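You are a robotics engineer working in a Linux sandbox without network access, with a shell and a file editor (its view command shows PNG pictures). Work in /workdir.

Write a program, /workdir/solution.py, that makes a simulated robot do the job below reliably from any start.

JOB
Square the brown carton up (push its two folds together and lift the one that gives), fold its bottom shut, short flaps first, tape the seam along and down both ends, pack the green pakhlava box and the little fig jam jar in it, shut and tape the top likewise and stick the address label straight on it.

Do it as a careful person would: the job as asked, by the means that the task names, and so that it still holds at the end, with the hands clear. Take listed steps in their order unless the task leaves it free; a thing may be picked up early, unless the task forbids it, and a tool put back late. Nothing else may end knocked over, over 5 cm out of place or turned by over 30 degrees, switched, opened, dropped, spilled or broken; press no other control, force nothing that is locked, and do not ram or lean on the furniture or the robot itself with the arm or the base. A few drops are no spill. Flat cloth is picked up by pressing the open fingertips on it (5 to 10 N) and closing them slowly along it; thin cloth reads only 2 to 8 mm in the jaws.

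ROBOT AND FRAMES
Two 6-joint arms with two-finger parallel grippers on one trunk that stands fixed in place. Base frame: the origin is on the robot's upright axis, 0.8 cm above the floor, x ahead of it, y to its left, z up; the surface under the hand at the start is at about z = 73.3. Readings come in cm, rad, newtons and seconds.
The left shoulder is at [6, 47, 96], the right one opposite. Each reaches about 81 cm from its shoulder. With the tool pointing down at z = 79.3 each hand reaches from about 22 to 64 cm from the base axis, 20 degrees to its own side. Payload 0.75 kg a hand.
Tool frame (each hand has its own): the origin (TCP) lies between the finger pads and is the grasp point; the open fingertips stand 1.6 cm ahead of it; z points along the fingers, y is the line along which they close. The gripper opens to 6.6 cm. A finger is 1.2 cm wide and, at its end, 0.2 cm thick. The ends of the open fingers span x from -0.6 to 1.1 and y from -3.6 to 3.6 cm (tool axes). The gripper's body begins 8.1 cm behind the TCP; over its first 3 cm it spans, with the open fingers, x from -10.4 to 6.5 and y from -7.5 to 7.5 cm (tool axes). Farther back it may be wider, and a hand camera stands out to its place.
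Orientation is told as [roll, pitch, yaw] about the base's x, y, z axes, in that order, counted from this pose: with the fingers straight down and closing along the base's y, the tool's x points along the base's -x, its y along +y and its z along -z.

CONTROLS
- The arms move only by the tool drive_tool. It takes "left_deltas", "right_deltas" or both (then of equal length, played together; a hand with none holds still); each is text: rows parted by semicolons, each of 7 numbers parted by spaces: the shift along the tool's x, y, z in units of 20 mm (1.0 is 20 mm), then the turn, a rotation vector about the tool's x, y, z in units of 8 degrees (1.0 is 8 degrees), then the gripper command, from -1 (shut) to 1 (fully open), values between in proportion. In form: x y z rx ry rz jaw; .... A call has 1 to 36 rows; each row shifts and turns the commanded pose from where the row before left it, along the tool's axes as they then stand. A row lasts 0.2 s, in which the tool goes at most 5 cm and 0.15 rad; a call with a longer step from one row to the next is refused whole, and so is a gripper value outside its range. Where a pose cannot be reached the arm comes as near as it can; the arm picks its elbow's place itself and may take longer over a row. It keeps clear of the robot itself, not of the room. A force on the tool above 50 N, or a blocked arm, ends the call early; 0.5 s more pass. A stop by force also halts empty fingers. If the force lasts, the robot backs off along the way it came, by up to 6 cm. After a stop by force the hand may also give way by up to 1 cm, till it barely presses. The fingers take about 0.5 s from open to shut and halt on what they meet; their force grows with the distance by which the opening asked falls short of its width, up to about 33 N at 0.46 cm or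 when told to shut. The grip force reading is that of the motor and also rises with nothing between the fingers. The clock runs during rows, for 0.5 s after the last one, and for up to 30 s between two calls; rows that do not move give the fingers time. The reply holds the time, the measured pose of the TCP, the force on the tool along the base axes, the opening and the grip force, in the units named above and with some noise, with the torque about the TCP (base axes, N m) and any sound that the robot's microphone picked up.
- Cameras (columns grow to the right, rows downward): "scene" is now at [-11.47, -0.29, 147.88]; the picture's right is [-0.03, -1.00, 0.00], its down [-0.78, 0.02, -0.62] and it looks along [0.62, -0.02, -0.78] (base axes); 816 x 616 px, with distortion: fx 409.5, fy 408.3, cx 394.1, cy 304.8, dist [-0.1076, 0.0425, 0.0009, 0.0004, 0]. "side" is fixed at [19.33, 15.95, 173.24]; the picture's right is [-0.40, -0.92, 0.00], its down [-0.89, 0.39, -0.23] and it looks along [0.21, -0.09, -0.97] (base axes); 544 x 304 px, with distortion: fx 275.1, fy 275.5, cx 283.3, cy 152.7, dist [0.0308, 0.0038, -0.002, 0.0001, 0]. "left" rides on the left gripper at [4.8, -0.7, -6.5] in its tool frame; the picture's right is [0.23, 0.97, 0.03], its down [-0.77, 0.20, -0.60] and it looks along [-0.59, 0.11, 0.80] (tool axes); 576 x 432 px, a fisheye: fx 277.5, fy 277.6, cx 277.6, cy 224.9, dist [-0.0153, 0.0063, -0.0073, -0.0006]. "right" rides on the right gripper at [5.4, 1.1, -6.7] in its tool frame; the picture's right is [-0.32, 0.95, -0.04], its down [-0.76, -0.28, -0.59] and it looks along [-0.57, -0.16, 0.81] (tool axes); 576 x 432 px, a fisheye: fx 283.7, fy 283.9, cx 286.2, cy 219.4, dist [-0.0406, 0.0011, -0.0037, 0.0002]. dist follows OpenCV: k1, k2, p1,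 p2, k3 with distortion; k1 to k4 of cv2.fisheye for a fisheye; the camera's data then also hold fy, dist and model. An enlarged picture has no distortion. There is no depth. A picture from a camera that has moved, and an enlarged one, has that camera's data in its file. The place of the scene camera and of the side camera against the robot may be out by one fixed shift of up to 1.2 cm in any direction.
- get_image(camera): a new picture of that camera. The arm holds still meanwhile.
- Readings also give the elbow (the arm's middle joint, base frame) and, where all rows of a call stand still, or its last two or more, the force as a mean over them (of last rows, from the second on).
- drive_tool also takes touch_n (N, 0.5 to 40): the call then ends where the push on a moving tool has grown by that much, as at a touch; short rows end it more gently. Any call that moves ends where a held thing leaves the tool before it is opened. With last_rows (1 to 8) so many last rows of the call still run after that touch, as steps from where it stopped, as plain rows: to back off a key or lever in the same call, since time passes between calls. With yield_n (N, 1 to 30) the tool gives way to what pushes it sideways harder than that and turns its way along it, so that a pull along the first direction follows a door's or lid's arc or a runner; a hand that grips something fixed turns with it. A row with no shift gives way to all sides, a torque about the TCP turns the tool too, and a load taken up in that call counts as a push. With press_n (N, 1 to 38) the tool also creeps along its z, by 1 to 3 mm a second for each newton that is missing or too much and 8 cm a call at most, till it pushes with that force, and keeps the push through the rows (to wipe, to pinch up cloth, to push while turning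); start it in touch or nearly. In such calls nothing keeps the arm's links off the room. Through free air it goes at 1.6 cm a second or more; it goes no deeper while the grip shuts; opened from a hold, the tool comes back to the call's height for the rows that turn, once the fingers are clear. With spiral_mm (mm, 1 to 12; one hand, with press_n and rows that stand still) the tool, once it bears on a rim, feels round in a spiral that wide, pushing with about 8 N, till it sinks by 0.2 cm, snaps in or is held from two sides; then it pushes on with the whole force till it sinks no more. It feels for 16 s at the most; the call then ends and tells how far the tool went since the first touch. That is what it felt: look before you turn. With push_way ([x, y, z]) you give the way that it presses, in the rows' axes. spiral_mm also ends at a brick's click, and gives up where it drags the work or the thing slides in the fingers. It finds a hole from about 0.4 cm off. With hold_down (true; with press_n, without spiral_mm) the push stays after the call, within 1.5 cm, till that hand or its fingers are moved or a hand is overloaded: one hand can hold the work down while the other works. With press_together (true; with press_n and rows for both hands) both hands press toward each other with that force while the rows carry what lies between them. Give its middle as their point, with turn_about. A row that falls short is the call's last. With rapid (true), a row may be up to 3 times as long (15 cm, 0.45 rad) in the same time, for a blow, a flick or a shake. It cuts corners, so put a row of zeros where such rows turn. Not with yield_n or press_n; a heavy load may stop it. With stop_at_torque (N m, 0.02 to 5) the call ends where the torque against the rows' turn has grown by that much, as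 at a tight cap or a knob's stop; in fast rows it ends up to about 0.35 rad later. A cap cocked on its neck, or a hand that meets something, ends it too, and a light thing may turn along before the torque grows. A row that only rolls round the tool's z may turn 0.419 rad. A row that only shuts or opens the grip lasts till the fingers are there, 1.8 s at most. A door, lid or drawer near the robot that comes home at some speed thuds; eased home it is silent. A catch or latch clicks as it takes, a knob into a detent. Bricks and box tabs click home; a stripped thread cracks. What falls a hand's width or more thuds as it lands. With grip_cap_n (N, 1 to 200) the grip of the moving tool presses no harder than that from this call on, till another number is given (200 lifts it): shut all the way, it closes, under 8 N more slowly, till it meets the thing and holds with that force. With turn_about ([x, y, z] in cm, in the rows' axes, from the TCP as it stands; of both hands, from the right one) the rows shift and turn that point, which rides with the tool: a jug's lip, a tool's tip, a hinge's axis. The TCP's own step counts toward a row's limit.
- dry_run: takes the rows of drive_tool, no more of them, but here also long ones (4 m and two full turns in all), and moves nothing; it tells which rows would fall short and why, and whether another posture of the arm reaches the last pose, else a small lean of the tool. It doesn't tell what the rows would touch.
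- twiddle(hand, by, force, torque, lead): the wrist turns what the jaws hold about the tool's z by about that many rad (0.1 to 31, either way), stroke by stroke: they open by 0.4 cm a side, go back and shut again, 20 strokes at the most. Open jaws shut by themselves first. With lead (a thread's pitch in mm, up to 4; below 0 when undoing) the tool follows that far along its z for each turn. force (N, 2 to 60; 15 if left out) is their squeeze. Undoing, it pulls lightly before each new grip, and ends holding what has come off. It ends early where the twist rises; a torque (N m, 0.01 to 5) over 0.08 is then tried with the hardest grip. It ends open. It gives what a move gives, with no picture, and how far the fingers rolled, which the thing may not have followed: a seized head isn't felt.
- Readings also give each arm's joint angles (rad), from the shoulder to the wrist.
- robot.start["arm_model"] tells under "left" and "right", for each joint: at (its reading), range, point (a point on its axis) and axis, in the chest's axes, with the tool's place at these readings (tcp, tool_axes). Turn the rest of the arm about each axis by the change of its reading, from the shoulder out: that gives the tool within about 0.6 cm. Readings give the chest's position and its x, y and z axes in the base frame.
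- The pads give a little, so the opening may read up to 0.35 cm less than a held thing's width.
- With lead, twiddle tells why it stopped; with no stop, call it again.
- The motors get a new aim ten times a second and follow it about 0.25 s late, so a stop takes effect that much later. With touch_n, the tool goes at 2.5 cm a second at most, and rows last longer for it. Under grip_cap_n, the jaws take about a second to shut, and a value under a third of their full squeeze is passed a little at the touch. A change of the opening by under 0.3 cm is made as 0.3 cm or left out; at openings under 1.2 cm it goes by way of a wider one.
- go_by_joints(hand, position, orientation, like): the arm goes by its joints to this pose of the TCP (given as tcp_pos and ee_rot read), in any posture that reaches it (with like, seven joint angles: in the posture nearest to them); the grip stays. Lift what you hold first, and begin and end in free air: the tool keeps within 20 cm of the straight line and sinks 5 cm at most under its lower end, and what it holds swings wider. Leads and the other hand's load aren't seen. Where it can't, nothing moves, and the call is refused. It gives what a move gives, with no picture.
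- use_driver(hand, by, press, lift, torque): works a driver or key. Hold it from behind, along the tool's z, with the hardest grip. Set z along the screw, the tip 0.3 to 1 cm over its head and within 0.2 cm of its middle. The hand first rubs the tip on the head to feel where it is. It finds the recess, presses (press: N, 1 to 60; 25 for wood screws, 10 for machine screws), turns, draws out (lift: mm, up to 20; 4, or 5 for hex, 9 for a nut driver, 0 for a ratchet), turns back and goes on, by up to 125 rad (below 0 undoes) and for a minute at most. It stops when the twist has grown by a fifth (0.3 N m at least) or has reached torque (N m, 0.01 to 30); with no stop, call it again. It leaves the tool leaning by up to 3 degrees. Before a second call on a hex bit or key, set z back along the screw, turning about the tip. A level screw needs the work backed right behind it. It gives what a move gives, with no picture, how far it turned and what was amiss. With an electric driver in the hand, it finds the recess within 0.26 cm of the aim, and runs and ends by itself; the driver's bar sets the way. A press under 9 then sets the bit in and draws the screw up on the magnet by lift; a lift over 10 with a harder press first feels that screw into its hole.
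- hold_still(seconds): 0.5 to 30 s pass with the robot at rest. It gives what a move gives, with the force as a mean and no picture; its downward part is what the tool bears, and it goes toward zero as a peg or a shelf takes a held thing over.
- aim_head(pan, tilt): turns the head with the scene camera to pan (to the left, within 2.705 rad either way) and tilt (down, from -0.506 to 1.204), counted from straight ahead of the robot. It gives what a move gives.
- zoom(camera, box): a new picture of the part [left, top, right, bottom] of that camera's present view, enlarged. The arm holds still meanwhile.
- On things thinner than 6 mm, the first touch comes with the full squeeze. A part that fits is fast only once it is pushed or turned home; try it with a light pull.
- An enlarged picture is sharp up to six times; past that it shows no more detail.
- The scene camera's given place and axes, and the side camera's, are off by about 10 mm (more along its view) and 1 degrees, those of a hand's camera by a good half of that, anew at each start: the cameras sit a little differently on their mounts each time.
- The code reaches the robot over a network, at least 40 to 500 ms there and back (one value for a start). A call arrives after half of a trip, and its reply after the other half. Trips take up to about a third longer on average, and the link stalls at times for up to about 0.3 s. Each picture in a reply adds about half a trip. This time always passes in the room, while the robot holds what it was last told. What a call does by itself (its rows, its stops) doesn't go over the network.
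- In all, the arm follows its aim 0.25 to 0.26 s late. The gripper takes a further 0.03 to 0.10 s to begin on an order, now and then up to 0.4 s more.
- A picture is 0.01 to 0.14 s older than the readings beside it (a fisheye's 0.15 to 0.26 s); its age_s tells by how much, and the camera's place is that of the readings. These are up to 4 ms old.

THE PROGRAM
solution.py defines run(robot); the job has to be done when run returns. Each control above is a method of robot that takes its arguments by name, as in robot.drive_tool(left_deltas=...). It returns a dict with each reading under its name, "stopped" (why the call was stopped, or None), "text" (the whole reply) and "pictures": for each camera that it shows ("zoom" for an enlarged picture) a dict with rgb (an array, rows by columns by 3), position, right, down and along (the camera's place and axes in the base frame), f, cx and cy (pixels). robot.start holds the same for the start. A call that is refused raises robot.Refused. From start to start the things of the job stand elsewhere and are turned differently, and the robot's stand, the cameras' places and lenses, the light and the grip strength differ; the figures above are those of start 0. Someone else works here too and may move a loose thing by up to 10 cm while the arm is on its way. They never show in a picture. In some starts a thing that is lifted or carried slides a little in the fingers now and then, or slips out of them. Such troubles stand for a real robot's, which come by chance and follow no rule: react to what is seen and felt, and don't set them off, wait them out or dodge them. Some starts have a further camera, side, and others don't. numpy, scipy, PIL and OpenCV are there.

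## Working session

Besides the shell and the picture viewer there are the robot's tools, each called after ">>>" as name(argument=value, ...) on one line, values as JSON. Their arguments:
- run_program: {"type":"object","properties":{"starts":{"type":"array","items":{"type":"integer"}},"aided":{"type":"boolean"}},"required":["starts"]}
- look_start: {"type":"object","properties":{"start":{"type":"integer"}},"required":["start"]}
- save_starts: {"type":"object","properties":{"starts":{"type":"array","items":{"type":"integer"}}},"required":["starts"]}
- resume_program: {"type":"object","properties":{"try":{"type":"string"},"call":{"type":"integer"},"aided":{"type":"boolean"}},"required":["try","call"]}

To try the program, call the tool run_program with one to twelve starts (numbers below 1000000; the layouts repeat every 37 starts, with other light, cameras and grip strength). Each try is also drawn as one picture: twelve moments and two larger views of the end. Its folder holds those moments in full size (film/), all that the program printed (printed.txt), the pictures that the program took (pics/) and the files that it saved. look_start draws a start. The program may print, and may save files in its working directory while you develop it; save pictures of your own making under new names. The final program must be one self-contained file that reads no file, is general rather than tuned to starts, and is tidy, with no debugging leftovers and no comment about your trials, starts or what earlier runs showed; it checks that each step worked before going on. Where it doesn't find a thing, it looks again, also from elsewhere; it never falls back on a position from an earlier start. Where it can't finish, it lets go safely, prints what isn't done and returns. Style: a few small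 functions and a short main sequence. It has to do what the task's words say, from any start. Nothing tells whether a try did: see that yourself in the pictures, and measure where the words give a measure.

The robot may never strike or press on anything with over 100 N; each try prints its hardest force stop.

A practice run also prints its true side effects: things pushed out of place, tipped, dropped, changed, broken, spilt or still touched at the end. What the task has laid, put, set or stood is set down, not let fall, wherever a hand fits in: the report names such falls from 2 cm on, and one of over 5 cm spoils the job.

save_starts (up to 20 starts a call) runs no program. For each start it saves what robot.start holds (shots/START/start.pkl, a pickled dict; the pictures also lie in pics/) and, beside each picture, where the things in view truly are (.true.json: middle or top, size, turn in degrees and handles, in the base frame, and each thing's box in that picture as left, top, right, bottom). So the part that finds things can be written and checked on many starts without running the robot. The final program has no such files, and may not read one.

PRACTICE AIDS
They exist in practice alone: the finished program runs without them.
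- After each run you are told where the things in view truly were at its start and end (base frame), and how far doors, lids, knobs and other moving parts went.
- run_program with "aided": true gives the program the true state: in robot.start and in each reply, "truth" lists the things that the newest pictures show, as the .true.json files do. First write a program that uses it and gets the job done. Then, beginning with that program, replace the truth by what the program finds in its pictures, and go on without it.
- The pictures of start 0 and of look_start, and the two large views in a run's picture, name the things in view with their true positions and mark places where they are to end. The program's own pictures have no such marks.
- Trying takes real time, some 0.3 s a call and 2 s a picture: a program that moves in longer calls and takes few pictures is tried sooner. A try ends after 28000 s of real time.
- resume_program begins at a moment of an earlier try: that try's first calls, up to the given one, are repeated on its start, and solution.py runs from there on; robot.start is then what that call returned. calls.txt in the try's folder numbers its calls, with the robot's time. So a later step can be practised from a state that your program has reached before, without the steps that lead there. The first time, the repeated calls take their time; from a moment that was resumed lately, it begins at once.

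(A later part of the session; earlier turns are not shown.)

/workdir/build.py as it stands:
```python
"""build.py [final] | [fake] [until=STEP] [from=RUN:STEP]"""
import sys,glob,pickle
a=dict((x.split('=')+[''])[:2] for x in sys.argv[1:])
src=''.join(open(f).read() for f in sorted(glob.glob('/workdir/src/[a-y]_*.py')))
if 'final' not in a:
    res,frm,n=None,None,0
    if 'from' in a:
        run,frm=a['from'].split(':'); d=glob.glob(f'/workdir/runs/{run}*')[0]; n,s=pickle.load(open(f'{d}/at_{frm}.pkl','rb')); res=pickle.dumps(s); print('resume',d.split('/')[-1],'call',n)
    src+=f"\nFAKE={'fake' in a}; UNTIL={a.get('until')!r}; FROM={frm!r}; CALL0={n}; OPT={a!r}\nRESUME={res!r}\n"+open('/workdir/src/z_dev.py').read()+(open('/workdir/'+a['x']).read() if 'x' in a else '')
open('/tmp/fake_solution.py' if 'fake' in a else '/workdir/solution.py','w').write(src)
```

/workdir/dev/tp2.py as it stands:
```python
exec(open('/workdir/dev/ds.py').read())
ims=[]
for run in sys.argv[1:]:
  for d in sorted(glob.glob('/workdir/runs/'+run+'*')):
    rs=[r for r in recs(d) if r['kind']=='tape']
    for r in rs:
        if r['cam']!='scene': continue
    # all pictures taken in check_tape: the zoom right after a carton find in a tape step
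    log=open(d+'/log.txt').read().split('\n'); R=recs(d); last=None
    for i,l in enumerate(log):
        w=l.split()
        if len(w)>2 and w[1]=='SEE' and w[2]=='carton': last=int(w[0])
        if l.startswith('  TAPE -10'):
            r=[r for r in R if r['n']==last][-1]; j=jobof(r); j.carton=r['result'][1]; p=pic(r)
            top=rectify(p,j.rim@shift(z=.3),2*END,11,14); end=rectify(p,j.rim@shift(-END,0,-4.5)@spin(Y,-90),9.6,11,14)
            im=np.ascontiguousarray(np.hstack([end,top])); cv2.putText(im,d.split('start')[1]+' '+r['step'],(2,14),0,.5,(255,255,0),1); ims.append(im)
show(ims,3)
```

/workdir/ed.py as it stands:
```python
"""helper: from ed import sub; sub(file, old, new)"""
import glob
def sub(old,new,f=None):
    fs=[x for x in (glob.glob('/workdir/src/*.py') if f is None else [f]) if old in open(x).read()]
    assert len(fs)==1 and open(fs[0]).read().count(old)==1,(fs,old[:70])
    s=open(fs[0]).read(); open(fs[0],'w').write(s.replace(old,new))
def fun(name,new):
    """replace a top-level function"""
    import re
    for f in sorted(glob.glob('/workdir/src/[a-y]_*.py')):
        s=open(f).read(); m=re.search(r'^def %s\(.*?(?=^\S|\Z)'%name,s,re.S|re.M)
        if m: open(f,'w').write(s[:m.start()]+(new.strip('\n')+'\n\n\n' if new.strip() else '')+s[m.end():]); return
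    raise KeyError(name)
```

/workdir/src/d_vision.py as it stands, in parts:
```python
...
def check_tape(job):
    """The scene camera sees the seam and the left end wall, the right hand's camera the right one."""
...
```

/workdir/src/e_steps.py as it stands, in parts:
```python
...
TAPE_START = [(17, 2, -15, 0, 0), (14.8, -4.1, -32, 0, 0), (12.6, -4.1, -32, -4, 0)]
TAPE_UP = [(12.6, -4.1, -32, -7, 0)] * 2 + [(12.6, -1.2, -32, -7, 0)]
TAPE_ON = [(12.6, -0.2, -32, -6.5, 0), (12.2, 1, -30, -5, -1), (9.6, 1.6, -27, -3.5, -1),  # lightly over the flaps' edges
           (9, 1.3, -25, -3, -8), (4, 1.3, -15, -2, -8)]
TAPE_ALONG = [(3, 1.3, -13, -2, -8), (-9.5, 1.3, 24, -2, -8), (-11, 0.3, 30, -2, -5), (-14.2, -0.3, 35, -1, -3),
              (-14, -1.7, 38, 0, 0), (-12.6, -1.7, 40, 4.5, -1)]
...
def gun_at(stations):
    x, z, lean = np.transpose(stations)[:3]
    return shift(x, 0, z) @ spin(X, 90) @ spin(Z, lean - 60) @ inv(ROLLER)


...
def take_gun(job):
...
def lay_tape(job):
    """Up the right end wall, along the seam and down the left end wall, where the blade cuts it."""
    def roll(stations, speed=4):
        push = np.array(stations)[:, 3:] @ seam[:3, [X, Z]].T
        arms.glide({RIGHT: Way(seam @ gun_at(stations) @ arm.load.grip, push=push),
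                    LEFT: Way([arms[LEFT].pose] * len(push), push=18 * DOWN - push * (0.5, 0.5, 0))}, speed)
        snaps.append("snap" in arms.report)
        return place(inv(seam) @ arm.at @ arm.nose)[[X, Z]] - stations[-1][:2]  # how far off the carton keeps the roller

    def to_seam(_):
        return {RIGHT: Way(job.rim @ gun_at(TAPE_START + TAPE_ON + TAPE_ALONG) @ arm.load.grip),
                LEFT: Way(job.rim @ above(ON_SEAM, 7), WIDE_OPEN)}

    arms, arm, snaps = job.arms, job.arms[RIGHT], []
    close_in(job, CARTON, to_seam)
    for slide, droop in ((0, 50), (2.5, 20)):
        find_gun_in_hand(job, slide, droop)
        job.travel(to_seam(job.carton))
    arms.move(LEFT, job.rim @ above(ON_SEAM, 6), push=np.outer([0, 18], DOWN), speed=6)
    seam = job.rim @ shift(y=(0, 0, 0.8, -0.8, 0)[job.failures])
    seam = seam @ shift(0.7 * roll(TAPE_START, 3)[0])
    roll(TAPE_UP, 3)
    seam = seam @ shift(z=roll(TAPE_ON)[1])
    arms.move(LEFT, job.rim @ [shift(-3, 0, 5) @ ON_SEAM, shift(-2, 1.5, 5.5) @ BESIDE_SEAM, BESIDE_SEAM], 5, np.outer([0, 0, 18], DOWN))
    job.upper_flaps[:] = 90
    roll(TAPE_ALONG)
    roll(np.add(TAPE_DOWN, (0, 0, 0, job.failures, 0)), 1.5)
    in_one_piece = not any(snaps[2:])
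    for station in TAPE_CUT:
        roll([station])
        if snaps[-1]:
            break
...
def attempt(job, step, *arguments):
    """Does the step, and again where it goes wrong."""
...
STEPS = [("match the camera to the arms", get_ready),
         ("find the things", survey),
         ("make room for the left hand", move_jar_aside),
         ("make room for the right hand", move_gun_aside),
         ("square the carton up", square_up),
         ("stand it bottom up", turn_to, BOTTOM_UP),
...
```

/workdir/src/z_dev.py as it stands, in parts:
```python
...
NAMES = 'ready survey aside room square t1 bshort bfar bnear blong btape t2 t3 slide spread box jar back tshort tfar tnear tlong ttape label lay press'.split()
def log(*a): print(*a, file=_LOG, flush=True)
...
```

>>> resume_program(try="114_start76", call=336, aided=true)

```text
start 76: the program ran to its end; ended at 1121 s after 81 calls; force stops 0; side effects: none; picture: runs/116_start76/film.png
truly, at the start (base frame, cm): brown carton middle [42.3, -3.1, 74.9], turned -74.0 degrees; green pakhlava box middle [35.8, 37.5, 76.3], turned -2.0 degrees; brown carton inside top [38.0, -4.4, 82.6], turned -74.0 degrees; little fig jam jar middle [34.1, 23.0, 77.2], turned -85.0 degrees; address label middle [51.8, 31.6, 82.3], turned -87.0 degrees; brown carton left bottom flap middle [33.1, -2.1, 75.6], turned to 0.0 degrees (shut 90.0, open 0.0); brown carton front bottom flap middle [33.7, -5.6, 74.9], turned to 0.0 degrees (shut 90.0, open 0.0); brown carton left wall middle [41.3, 0.3, 75.6], turned to 2.0 degrees (shut 90.0, open 0.0); brown carton back bottom flap middle [38.0, -20.0, 75.8], turned to 0.0 degrees (shut 90.0, open 0.0); brown carton back wall middle [46.5, -17.5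, 75.8], turned to 178.0 degrees (shut 90.0, open 0.0); brown carton left top flap middle [49.4, 2.7, 75.6], turned to 0.0 degrees (shut 90.0, open 0.0); brown carton front top flap middle [50.8, -0.6, 74.9], turned to 0.0 degrees (shut 90.0, open 0.0); brown carton back top flap middle [55.0, -15.0, 75.8], turned to 0.0 degrees (shut 90.0, open 0.0); label feeder middle [54.4, 31.7, 78.5], turned -87.0 degrees; red tape gun middle [50.8, -37.1, 77.6], turned -1.0 degrees
truly, at the end (base frame, cm): brown carton middle [44.7, -4.6, 80.0], turned -53.0 degrees; green pakhlava box middle [36.9, -6.5, 77.0], turned -53.0 degrees; little fig jam jar middle [43.2, -14.6, 77.9], turned -93.0 degrees; address label middle [51.8, 31.6, 82.3], turned -87.0 degrees; brown carton right wall middle [45.3, -18.1, 80.0], turned to 90.3 degrees (shut 90.0, open 0.0); brown carton right top flap middle [43.0, -15.0, 84.7], turned to 90.0 degrees (shut 90.0, open 0.0); red tape gun middle [50.9, -37.1, 77.6], turned 1.0 degrees; brown carton right bottom flap middle [43.0, -15.0, 75.3], turned to 89.7 degrees (shut 90.0, open 0.0); brown carton back top flap middle [35.5, -11.5, 85.0], turned to 90.3 degrees (shut 90.0, open 0.0); brown carton back wall middle [32.4, -13.8, 80.0], turned to 89.7 degrees (shut 90.0, open 0.0); brown carton front top flap middle [41.7, -6.9, 85.0], turned to 90.3 degrees (shut 90.0, open 0.0); brown carton back bottom flap middle [35.5, -11.5, 74.9], turned to 90.0 degrees (shut 90.0, open 0.0); brown carton left top flap middle [34.1, -3.3, 84.7], turned to 90.0 degrees (shut 90.0, open 0.0); brown carton left wall middle [31.8, -0.3, 80.0], turned to 90.3 degrees (shut 90.0, open 0.0); label feeder middle [54.4, 31.7, 78.5], turned -87.0 degrees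; carton leaflet middle [77.7, 0.0, 88.0], turned -87.0 degrees
truly, parts that move: brown carton left bottom flap turns from 90 (shut) to 0 (open) degrees: 0 at the start, 0 to 89.7 on the way, 89.7 at the end; brown carton front bottom flap turns from 90 (shut) to 0 (open) degrees: 0 at the start, 0 to 90 on the way, 90 at the end; brown carton left wall turns from 90 (shut) to 0 (open) degrees: 2 at the start, 2 to 90.3 on the way, 90.3 at the end; brown carton back bottom flap turns from 90 (shut) to 0 (open) degrees: 0 at the start, 0 to 90 on the way, 90 at the end; brown carton back wall turns from 90 (shut) to 0 (open) degrees: 178 at the start, 89.7 to 178 on the way, 89.7 at the end; brown carton left top flap turns from 90 (shut) to 0 (open) degrees: 0 at the start, 0 to 90 on the way, 90 at the end; brown carton front top flap turns from 90 (shut) to 0 (open) degrees: 0 at the start, 0 to 90.3 on the way, 90.3 at the end; brown carton back top flap turns from 90 (shut) to 0 (open) degrees: 0 at the start, 0 to 90.3 on the way, 90.3 at the end
```

```bash
cd /workdir; grep -E "roll|TAPE|RETRY|gun:" runs/116_start76/log.txt | sed 's/l e=.* r e=/e=/' | cut -c1-120; python3 dev/tp2.py 116
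```

```text
  . 343 take_gun:1323 r e=0.0,-0.1,0.1 r0 F=-6,0,3 w5.5
  gun: grip -2.5,-1.8,1.5 dip 42 true 0.4,-0.3,-0.2
  gun: grip -3.0,-1.8,1.2 dip 40 true -0.3,-0.4,-0.2
  . 355 roll:1365 e=-0.3,0.1,-0.2 r1 F=12,2,-4 w2.2 heard: rip
    roller 12.2,-0.3,-4.3 q 27,6,105,15,31,-18
  . 356 roll:1365 e=-0.8,0.9,-0.1 r2 F=5,-2,-10 w2.3 heard: rip
    roller 10.7,-0.3,-1.2 q 28,4,101,13,36,-14
  . 357 roll:1365 e=-0.3,0.3,0.1 r1 F=-2,-6,3 w2.2 heard: snap, rip, rip
    roller 3.0,0.1,1.4 q 56,6,94,-32,48,30
  . 359 roll:1365 e=-0.7,0.7,-0.2 r2 F=2,-11,1 w2.3 heard: rip, rip, rip, rip
    roller -12.3,0.2,-0.0 q 92,49,51,-68,87,38
  . 360 roll:1365 e=0.4,-0.2,0.2 r2 F=-2,2,-1 w2.3 heard: rip
    roller -12.4,-0.0,-1.5 q 96,56,51,-75,89,38
  . 361 roll:1365 e=0.2,-0.5,-0.1 r2 F=-4,-4,-1 w2.3 heard: rip
    roller -12.1,-0.5,-3.6 q 95,57,50,-73,89,39
  . 362 roll:1365 e=1.2,-0.9,-0.1 r3 F=-0,6,-10 w2.3 heard: snap, rip, snap
    roller -11.0,-0.1,-3.5 q 86,47,51,-58,84,41
  . 363 roll:1365 e=-0.1,0.0,-0.3 r1 F=5,11,-2 w2.3
    roller -0.5,0.0,7.8 q 65,11,76,-36,66,29
  TAPE -10 0.22 5,-13,-55 True
  TAPE 8 0.00 0,-0,1 False
RETRY the tape does not cover the seam
  . 381 take_gun:1323 r e=0.1,0.1,-0.1 r0 F=-5,-1,4 w5.6
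  gun: grip -2.5,-1.8,1.4 dip 44 true 0.4,-0.2,0.0
  gun: grip -2.9,-1.8,0.9 dip 41 true -0.1,-0.3,-0.3
  . 397 roll:1365 e=-0.2,-0.1,-0.2 r1 F=12,1,-5 w2.2
    roller 12.5,-0.3,-4.3 q 27,6,105,16,29,-19
  . 398 roll:1365 e=-0.7,0.8,-0.3 r2 F=6,-3,-11 w2.3 heard: rip, rip
    roller 10.9,-0.3,-1.3 q 28,5,101,14,35,-15
  . 399 roll:1365 e=-0.2,0.3,0.2 r1 F=-3,-7,3 w2.2 heard: rip, rip
    roller 3.3,0.2,1.5 q 55,6,94,-33,46,30
  . 401 roll:1365 e=-0.9,0.7,-0.1 r3 F=-0,-5,2 w2.3 heard: rip, rip, rip, rip
    roller -12.4,0.1,0.0 q 92,49,50,-68,86,38
  . 402 roll:1365 e=0.3,-0.3,0.1 r2 F=-2,-6,-1 w2.3 heard: rip
    roller -12.3,-0.2,-1.5 q 95,56,50,-75,88,38
  . 403 roll:1365 e=0.8,-0.7,0.2 r2 F=-4,2,0 w2.3 heard: rip
    roller -11.6,-0.3,-3.4 q 94,57,51,-74,88,39
  . 404 roll:1365 e=1.4,-1.0,-0.1 r3 F=-1,8,-9 w2.4 heard: snap, rip
    roller -10.6,-0.0,-3.4 q 86,47,51,-59,84,40
  . 405 roll:1365 e=0.1,-0.0,-0.1 r1 F=5,13,-1 w2.3 heard: snap
    roller -0.1,0.0,8.1 q 64,11,76,-36,65,28
  TAPE -10 0.22 4,-14,-55 True
  TAPE 10 0.23 4,-15,-57 True
  TAPE -11 0.27 21,15,19 True
  TAPE -11 0.29 23,17,22 True
  TAPE 11 0.24 8,-8,-25 True
  TAPE 11 0.23 8,-7,-21 True
```

View /workdir/m.png

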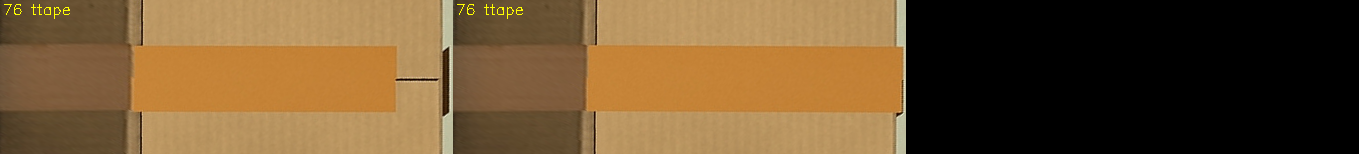

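```bash
cd /workdir && cat > /tmp/e.py <<'EOF'
from ed import *
sub("""TAPE_ON = [(12.6, -0.2, -32, -6.5, 0), (12.2, 1, -30, -5, -1), (9.6, 1.6, -27, -3.5, -1),  # lightly over the flaps' edges
           (9, 1.3, -25, -3, -8), (4, 1.3, -15, -2, -8)]""",
"""TAPE_OVER = [(12.6, -0.2, -32, -6.5, 0), (12.2, 1, -30, -5, -1), (11, 1.1, -28, -4.5, -6),
             (10.8, 1.6, -27, -4, -1), (10.5, 1.3, -26, -3.5, -8)]  # a hop frees the roller from the flaps' edges
TAPE_ON = [(4, 1.3, -15, -2, -8)]""")
sub("    roll(TAPE_UP, 3)\n", "    roll(TAPE_UP, 3)\n    roll(TAPE_OVER, 1.2)\n")
sub("gun_at(TAPE_START + TAPE_ON + TAPE_ALONG)", "gun_at(TAPE_START + TAPE_OVER + TAPE_ALONG)")
EOF
PYTHONPATH=. python3 /tmp/e.py && cat > dev/x117.py <<'EOF'

_ts = tape_seam
def _many(job):
    for i in range(3):
        take_gun(job); log('PIECE', lay_tape(job)); attempt(job, lay_gun, job.gun_home.frame)
        if i == 0:
            with suppress(Trouble): check_tape(job)
STEPS[NAMES.index('ttape')] = ('x', _many)
EOF
python3 build.py from=114_start76:ttape until=label x=dev/x117.py
```

```text
resume 114_start76 call 336
```

>>> resume_program(try="114_start76", call=336, aided=true)

```text
start 76: the program ran to its end; ended at 1198 s after 99 calls; force stops 0; side effects: none; picture: runs/117_start76/film.png
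truly, at the start (base frame, cm): brown carton middle [42.3, -3.1, 74.9], turned -74.0 degrees; green pakhlava box middle [35.8, 37.5, 76.3], turned -2.0 degrees; brown carton inside top [38.0, -4.4, 82.6], turned -74.0 degrees; little fig jam jar middle [34.1, 23.0, 77.2], turned -85.0 degrees; address label middle [51.8, 31.6, 82.3], turned -87.0 degrees; brown carton left bottom flap middle [33.1, -2.1, 75.6], turned to 0.0 degrees (shut 90.0, open 0.0); brown carton front bottom flap middle [33.7, -5.6, 74.9], turned to 0.0 degrees (shut 90.0, open 0.0); brown carton left wall middle [41.3, 0.3, 75.6], turned to 2.0 degrees (shut 90.0, open 0.0); brown carton back bottom flap middle [38.0, -20.0, 75.8], turned to 0.0 degrees (shut 90.0, open 0.0); brown carton back wall middle [46.5, -17.5, 75.8], turned to 178.0 degrees (shut 90.0, open 0.0); brown carton left top flap middle [49.4, 2.7, 75.6], turned to 0.0 degrees (shut 90.0, open 0.0); brown carton front top flap middle [50.8, -0.6, 74.9], turned to 0.0 degrees (shut 90.0, open 0.0); brown carton back top flap middle [55.0, -15.0, 75.8], turned to 0.0 degrees (shut 90.0, open 0.0); label feeder middle [54.4, 31.7, 78.5], turned -87.0 degrees; red tape gun middle [50.8, -37.1, 77.6], turned -1.0 degrees
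truly, at the end (base frame, cm): brown carton middle [44.5, -4.0, 80.0], turned -51.0 degrees; green pakhlava box middle [36.8, -6.1, 77.0], turned -52.0 degrees; little fig jam jar middle [43.2, -14.1, 77.9], turned -92.0 degrees; address label middle [51.8, 31.6, 82.3], turned -87.0 degrees; red tape gun middle [50.9, -37.0, 77.6], turned 0.0 degrees; brown carton left top flap middle [33.9, -3.0, 84.7], turned to 90.0 degrees (shut 90.0, open 0.0); brown carton left wall middle [31.5, 0.0, 80.0], turned to 90.2 degrees (shut 90.0, open 0.0); brown carton front top flap middle [41.5, -6.4, 85.0], turned to 90.3 degrees (shut 90.0, open 0.0); brown carton back top flap middle [35.4, -11.1, 85.0], turned to 90.3 degrees (shut 90.0, open 0.0); brown carton right wall middle [45.4, -17.5, 80.0], turned to 90.2 degrees (shut 90.0, open 0.0); brown carton right top flap middle [43.1, -14.5, 84.7], turned to 90.0 degrees (shut 90.0, open 0.0); brown carton back bottom flap middle [35.4, -11.1, 74.9], turned to 90.0 degrees (shut 90.0, open 0.0); brown carton back wall middle [32.4, -13.5, 80.0], turned to 89.8 degrees (shut 90.0, open 0.0); brown carton right bottom flap middle [43.1, -14.5, 75.3], turned to 89.7 degrees (shut 90.0, open 0.0); label feeder middle [54.4, 31.7, 78.5], turned -87.0 degrees; carton leaflet middle [77.7, 0.0, 88.0], turned -87.0 degrees
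truly, parts that move: brown carton left bottom flap turns from 90 (shut) to 0 (open) degrees: 0 at the start, 0 to 89.7 on the way, 89.7 at the end; brown carton front bottom flap turns from 90 (shut) to 0 (open) degrees: 0 at the start, 0 to 90 on the way, 90 at the end; brown carton left wall turns from 90 (shut) to 0 (open) degrees: 2 at the start, 2 to 90.2 on the way, 90.2 at the end; brown carton back bottom flap turns from 90 (shut) to 0 (open) degrees: 0 at the start, 0 to 90 on the way, 90 at the end; brown carton back wall turns from 90 (shut) to 0 (open) degrees: 178 at the start, 89.8 to 178 on the way, 89.8 at the end; brown carton left top flap turns from 90 (shut) to 0 (open) degrees: 0 at the start, 0 to 90 on the way, 90 at the end; brown carton front top flap turns from 90 (shut) to 0 (open) degrees: 0 at the start, 0 to 90.3 on the way, 90.3 at the end; brown carton back top flap turns from 90 (shut) to 0 (open) degrees: 0 at the start, 0 to 90.3 on the way, 90.3 at the end
```

```bash
cd /workdir && grep -E "roll:|roller|TAPE|RETRY|PIECE" runs/117_start76/log.txt | sed 's/l e=.* r e=/e=/; s/ q .*//' | cut -c1-120 | paste -sd' ' | sed 's/  \. /\n/g; s/PIECE/\nPIECE/g'
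```

```text
354 roll:1366 e=-0.2,-0.0,-0.3 r1 F=12,2,-5 w2.2 heard: rip     roller 12.4,-0.3,-4.4 
355 roll:1366 e=-0.7,0.9,-0.1 r2 F=5,-3,-11 w2.3 heard: rip     roller 10.7,-0.3,-1.1 
356 roll:1366 e=-1.0,0.8,0.0 r3 F=8,4,7 w2.2 heard: rip, rip     roller 8.2,-0.3,1.4 
357 roll:1366 e=-0.3,0.5,0.1 r1 F=-3,-7,3 w2.2 heard: rip, rip     roller 2.9,0.1,1.4 
359 roll:1366 e=-0.8,0.7,-0.1 r2 F=1,-9,1 w2.3 heard: rip, rip, rip, rip, rip     roller -12.3,0.1,0.0 
360 roll:1366 e=0.3,-0.1,0.4 r2 F=-2,-4,-0 w2.3 heard: rip     roller -12.5,0.0,-1.4 
361 roll:1366 e=0.3,-0.5,0.0 r2 F=-2,-8,0 w2.3 heard: rip     roller -12.1,-0.5,-3.7 
362 roll:1366 e=1.3,-0.8,-0.0 r2 F=-0,13,-8 w2.4 heard: snap, rip     roller -11.0,0.1,-3.5 
363 roll:1366 e=-0.0,0.0,-0.2 r1 F=5,13,-0 w2.3 heard: snap     roller -0.3,0.0,7.9 
PIECE True   TAPE -10 0.22 4,-13,-54 True   TAPE 10 0.23 4,-15,-58 True   TAPE -11 0.27 20,14,17 True   TAPE -11 0.28 23,17,22 True   TAPE 11 0.25 9,-7,-26 True   TAPE 11 0.25 9,-6,-22 True 
389 roll:1366 e=-0.3,0.0,-0.2 r1 F=12,2,-4 w2.2 heard: rip     roller 12.3,-0.4,-4.3 
390 roll:1366 e=-0.7,0.8,-0.1 r2 F=9,-0,-7 w2.3 heard: rip     roller 10.8,-0.3,-1.2 
391 roll:1366 e=-1.1,0.9,0.1 r3 F=6,4,5 w2.2 heard: rip, rip     roller 8.0,-0.3,1.5 
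392 roll:1366 e=-0.2,0.3,0.1 r1 F=-2,-8,4 w2.2 heard: rip, rip     roller 3.2,0.2,1.4 
394 roll:1366 e=-1.4,0.9,-0.5 r5 F=-0,-1,-1 w2.2 heard: rip, rip, rip, rip     roller -13.4,-0.1,-0.9 
395 roll:1366 e=0.5,-0.3,0.1 r2 F=-1,-10,0 w2.3 heard: rip     roller -12.3,-0.1,-1.7 
396 roll:1366 e=0.6,-0.4,0.2 r2 F=-4,4,0 w2.3 heard: rip     roller -12.0,-0.3,-3.4 
397 roll:1366 e=1.2,-0.9,-0.2 r3 F=-1,7,-9 w2.3 heard: snap     roller -11.0,-0.2,-3.6 
398 roll:1366 e=-0.1,0.2,-0.2 r1 F=6,13,-1 w2.3     roller -0.6,-0.0,7.9 
PIECE True 
419 roll:1366 e=-0.4,0.1,-0.0 r1 F=12,2,-4 w2.2     roller 12.1,-0.3,-4.1 
420 roll:1366 e=-0.8,1.0,-0.2 r2 F=6,-2,-10 w2.3 heard: rip, rip     roller 10.6,-0.2,-1.3 
421 roll:1366 e=-1.2,1.0,0.1 r3 F=7,4,8 w2.2 heard: rip, rip     roller 7.9,-0.3,1.6 
422 roll:1366 e=-0.4,0.5,0.3 r1 F=-2,-7,2 w2.2 heard: rip, rip     roller 2.9,0.1,1.6 
424 roll:1366 e=-1.6,0.9,-0.3 r4 F=0,-13,-5 w2.2 heard: rip, rip, rip, rip     roller -13.3,-0.2,-0.2 
425 roll:1366 e=0.3,-0.2,0.3 r2 F=-1,-2,-0 w2.3 heard: rip     roller -12.5,-0.1,-1.2 
426 roll:1366 e=0.1,-0.4,0.1 r2 F=-3,-8,-0 w2.3 heard: rip     roller -12.4,-0.5,-3.3 
427 roll:1366 e=1.2,-0.8,0.2 r2 F=-0,17,-7 w2.3 heard: snap     roller -11.3,0.0,-3.2 
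428 roll:1366 e=-0.1,0.0,-0.0 r1 F=5,12,-0 w2.3     roller -0.5,-0.1,8.2 
PIECE True
```

```bash
cd /workdir && python3 build.py && rm -rf src_118 && cp -r src src_118
```

```text
(no output)
```

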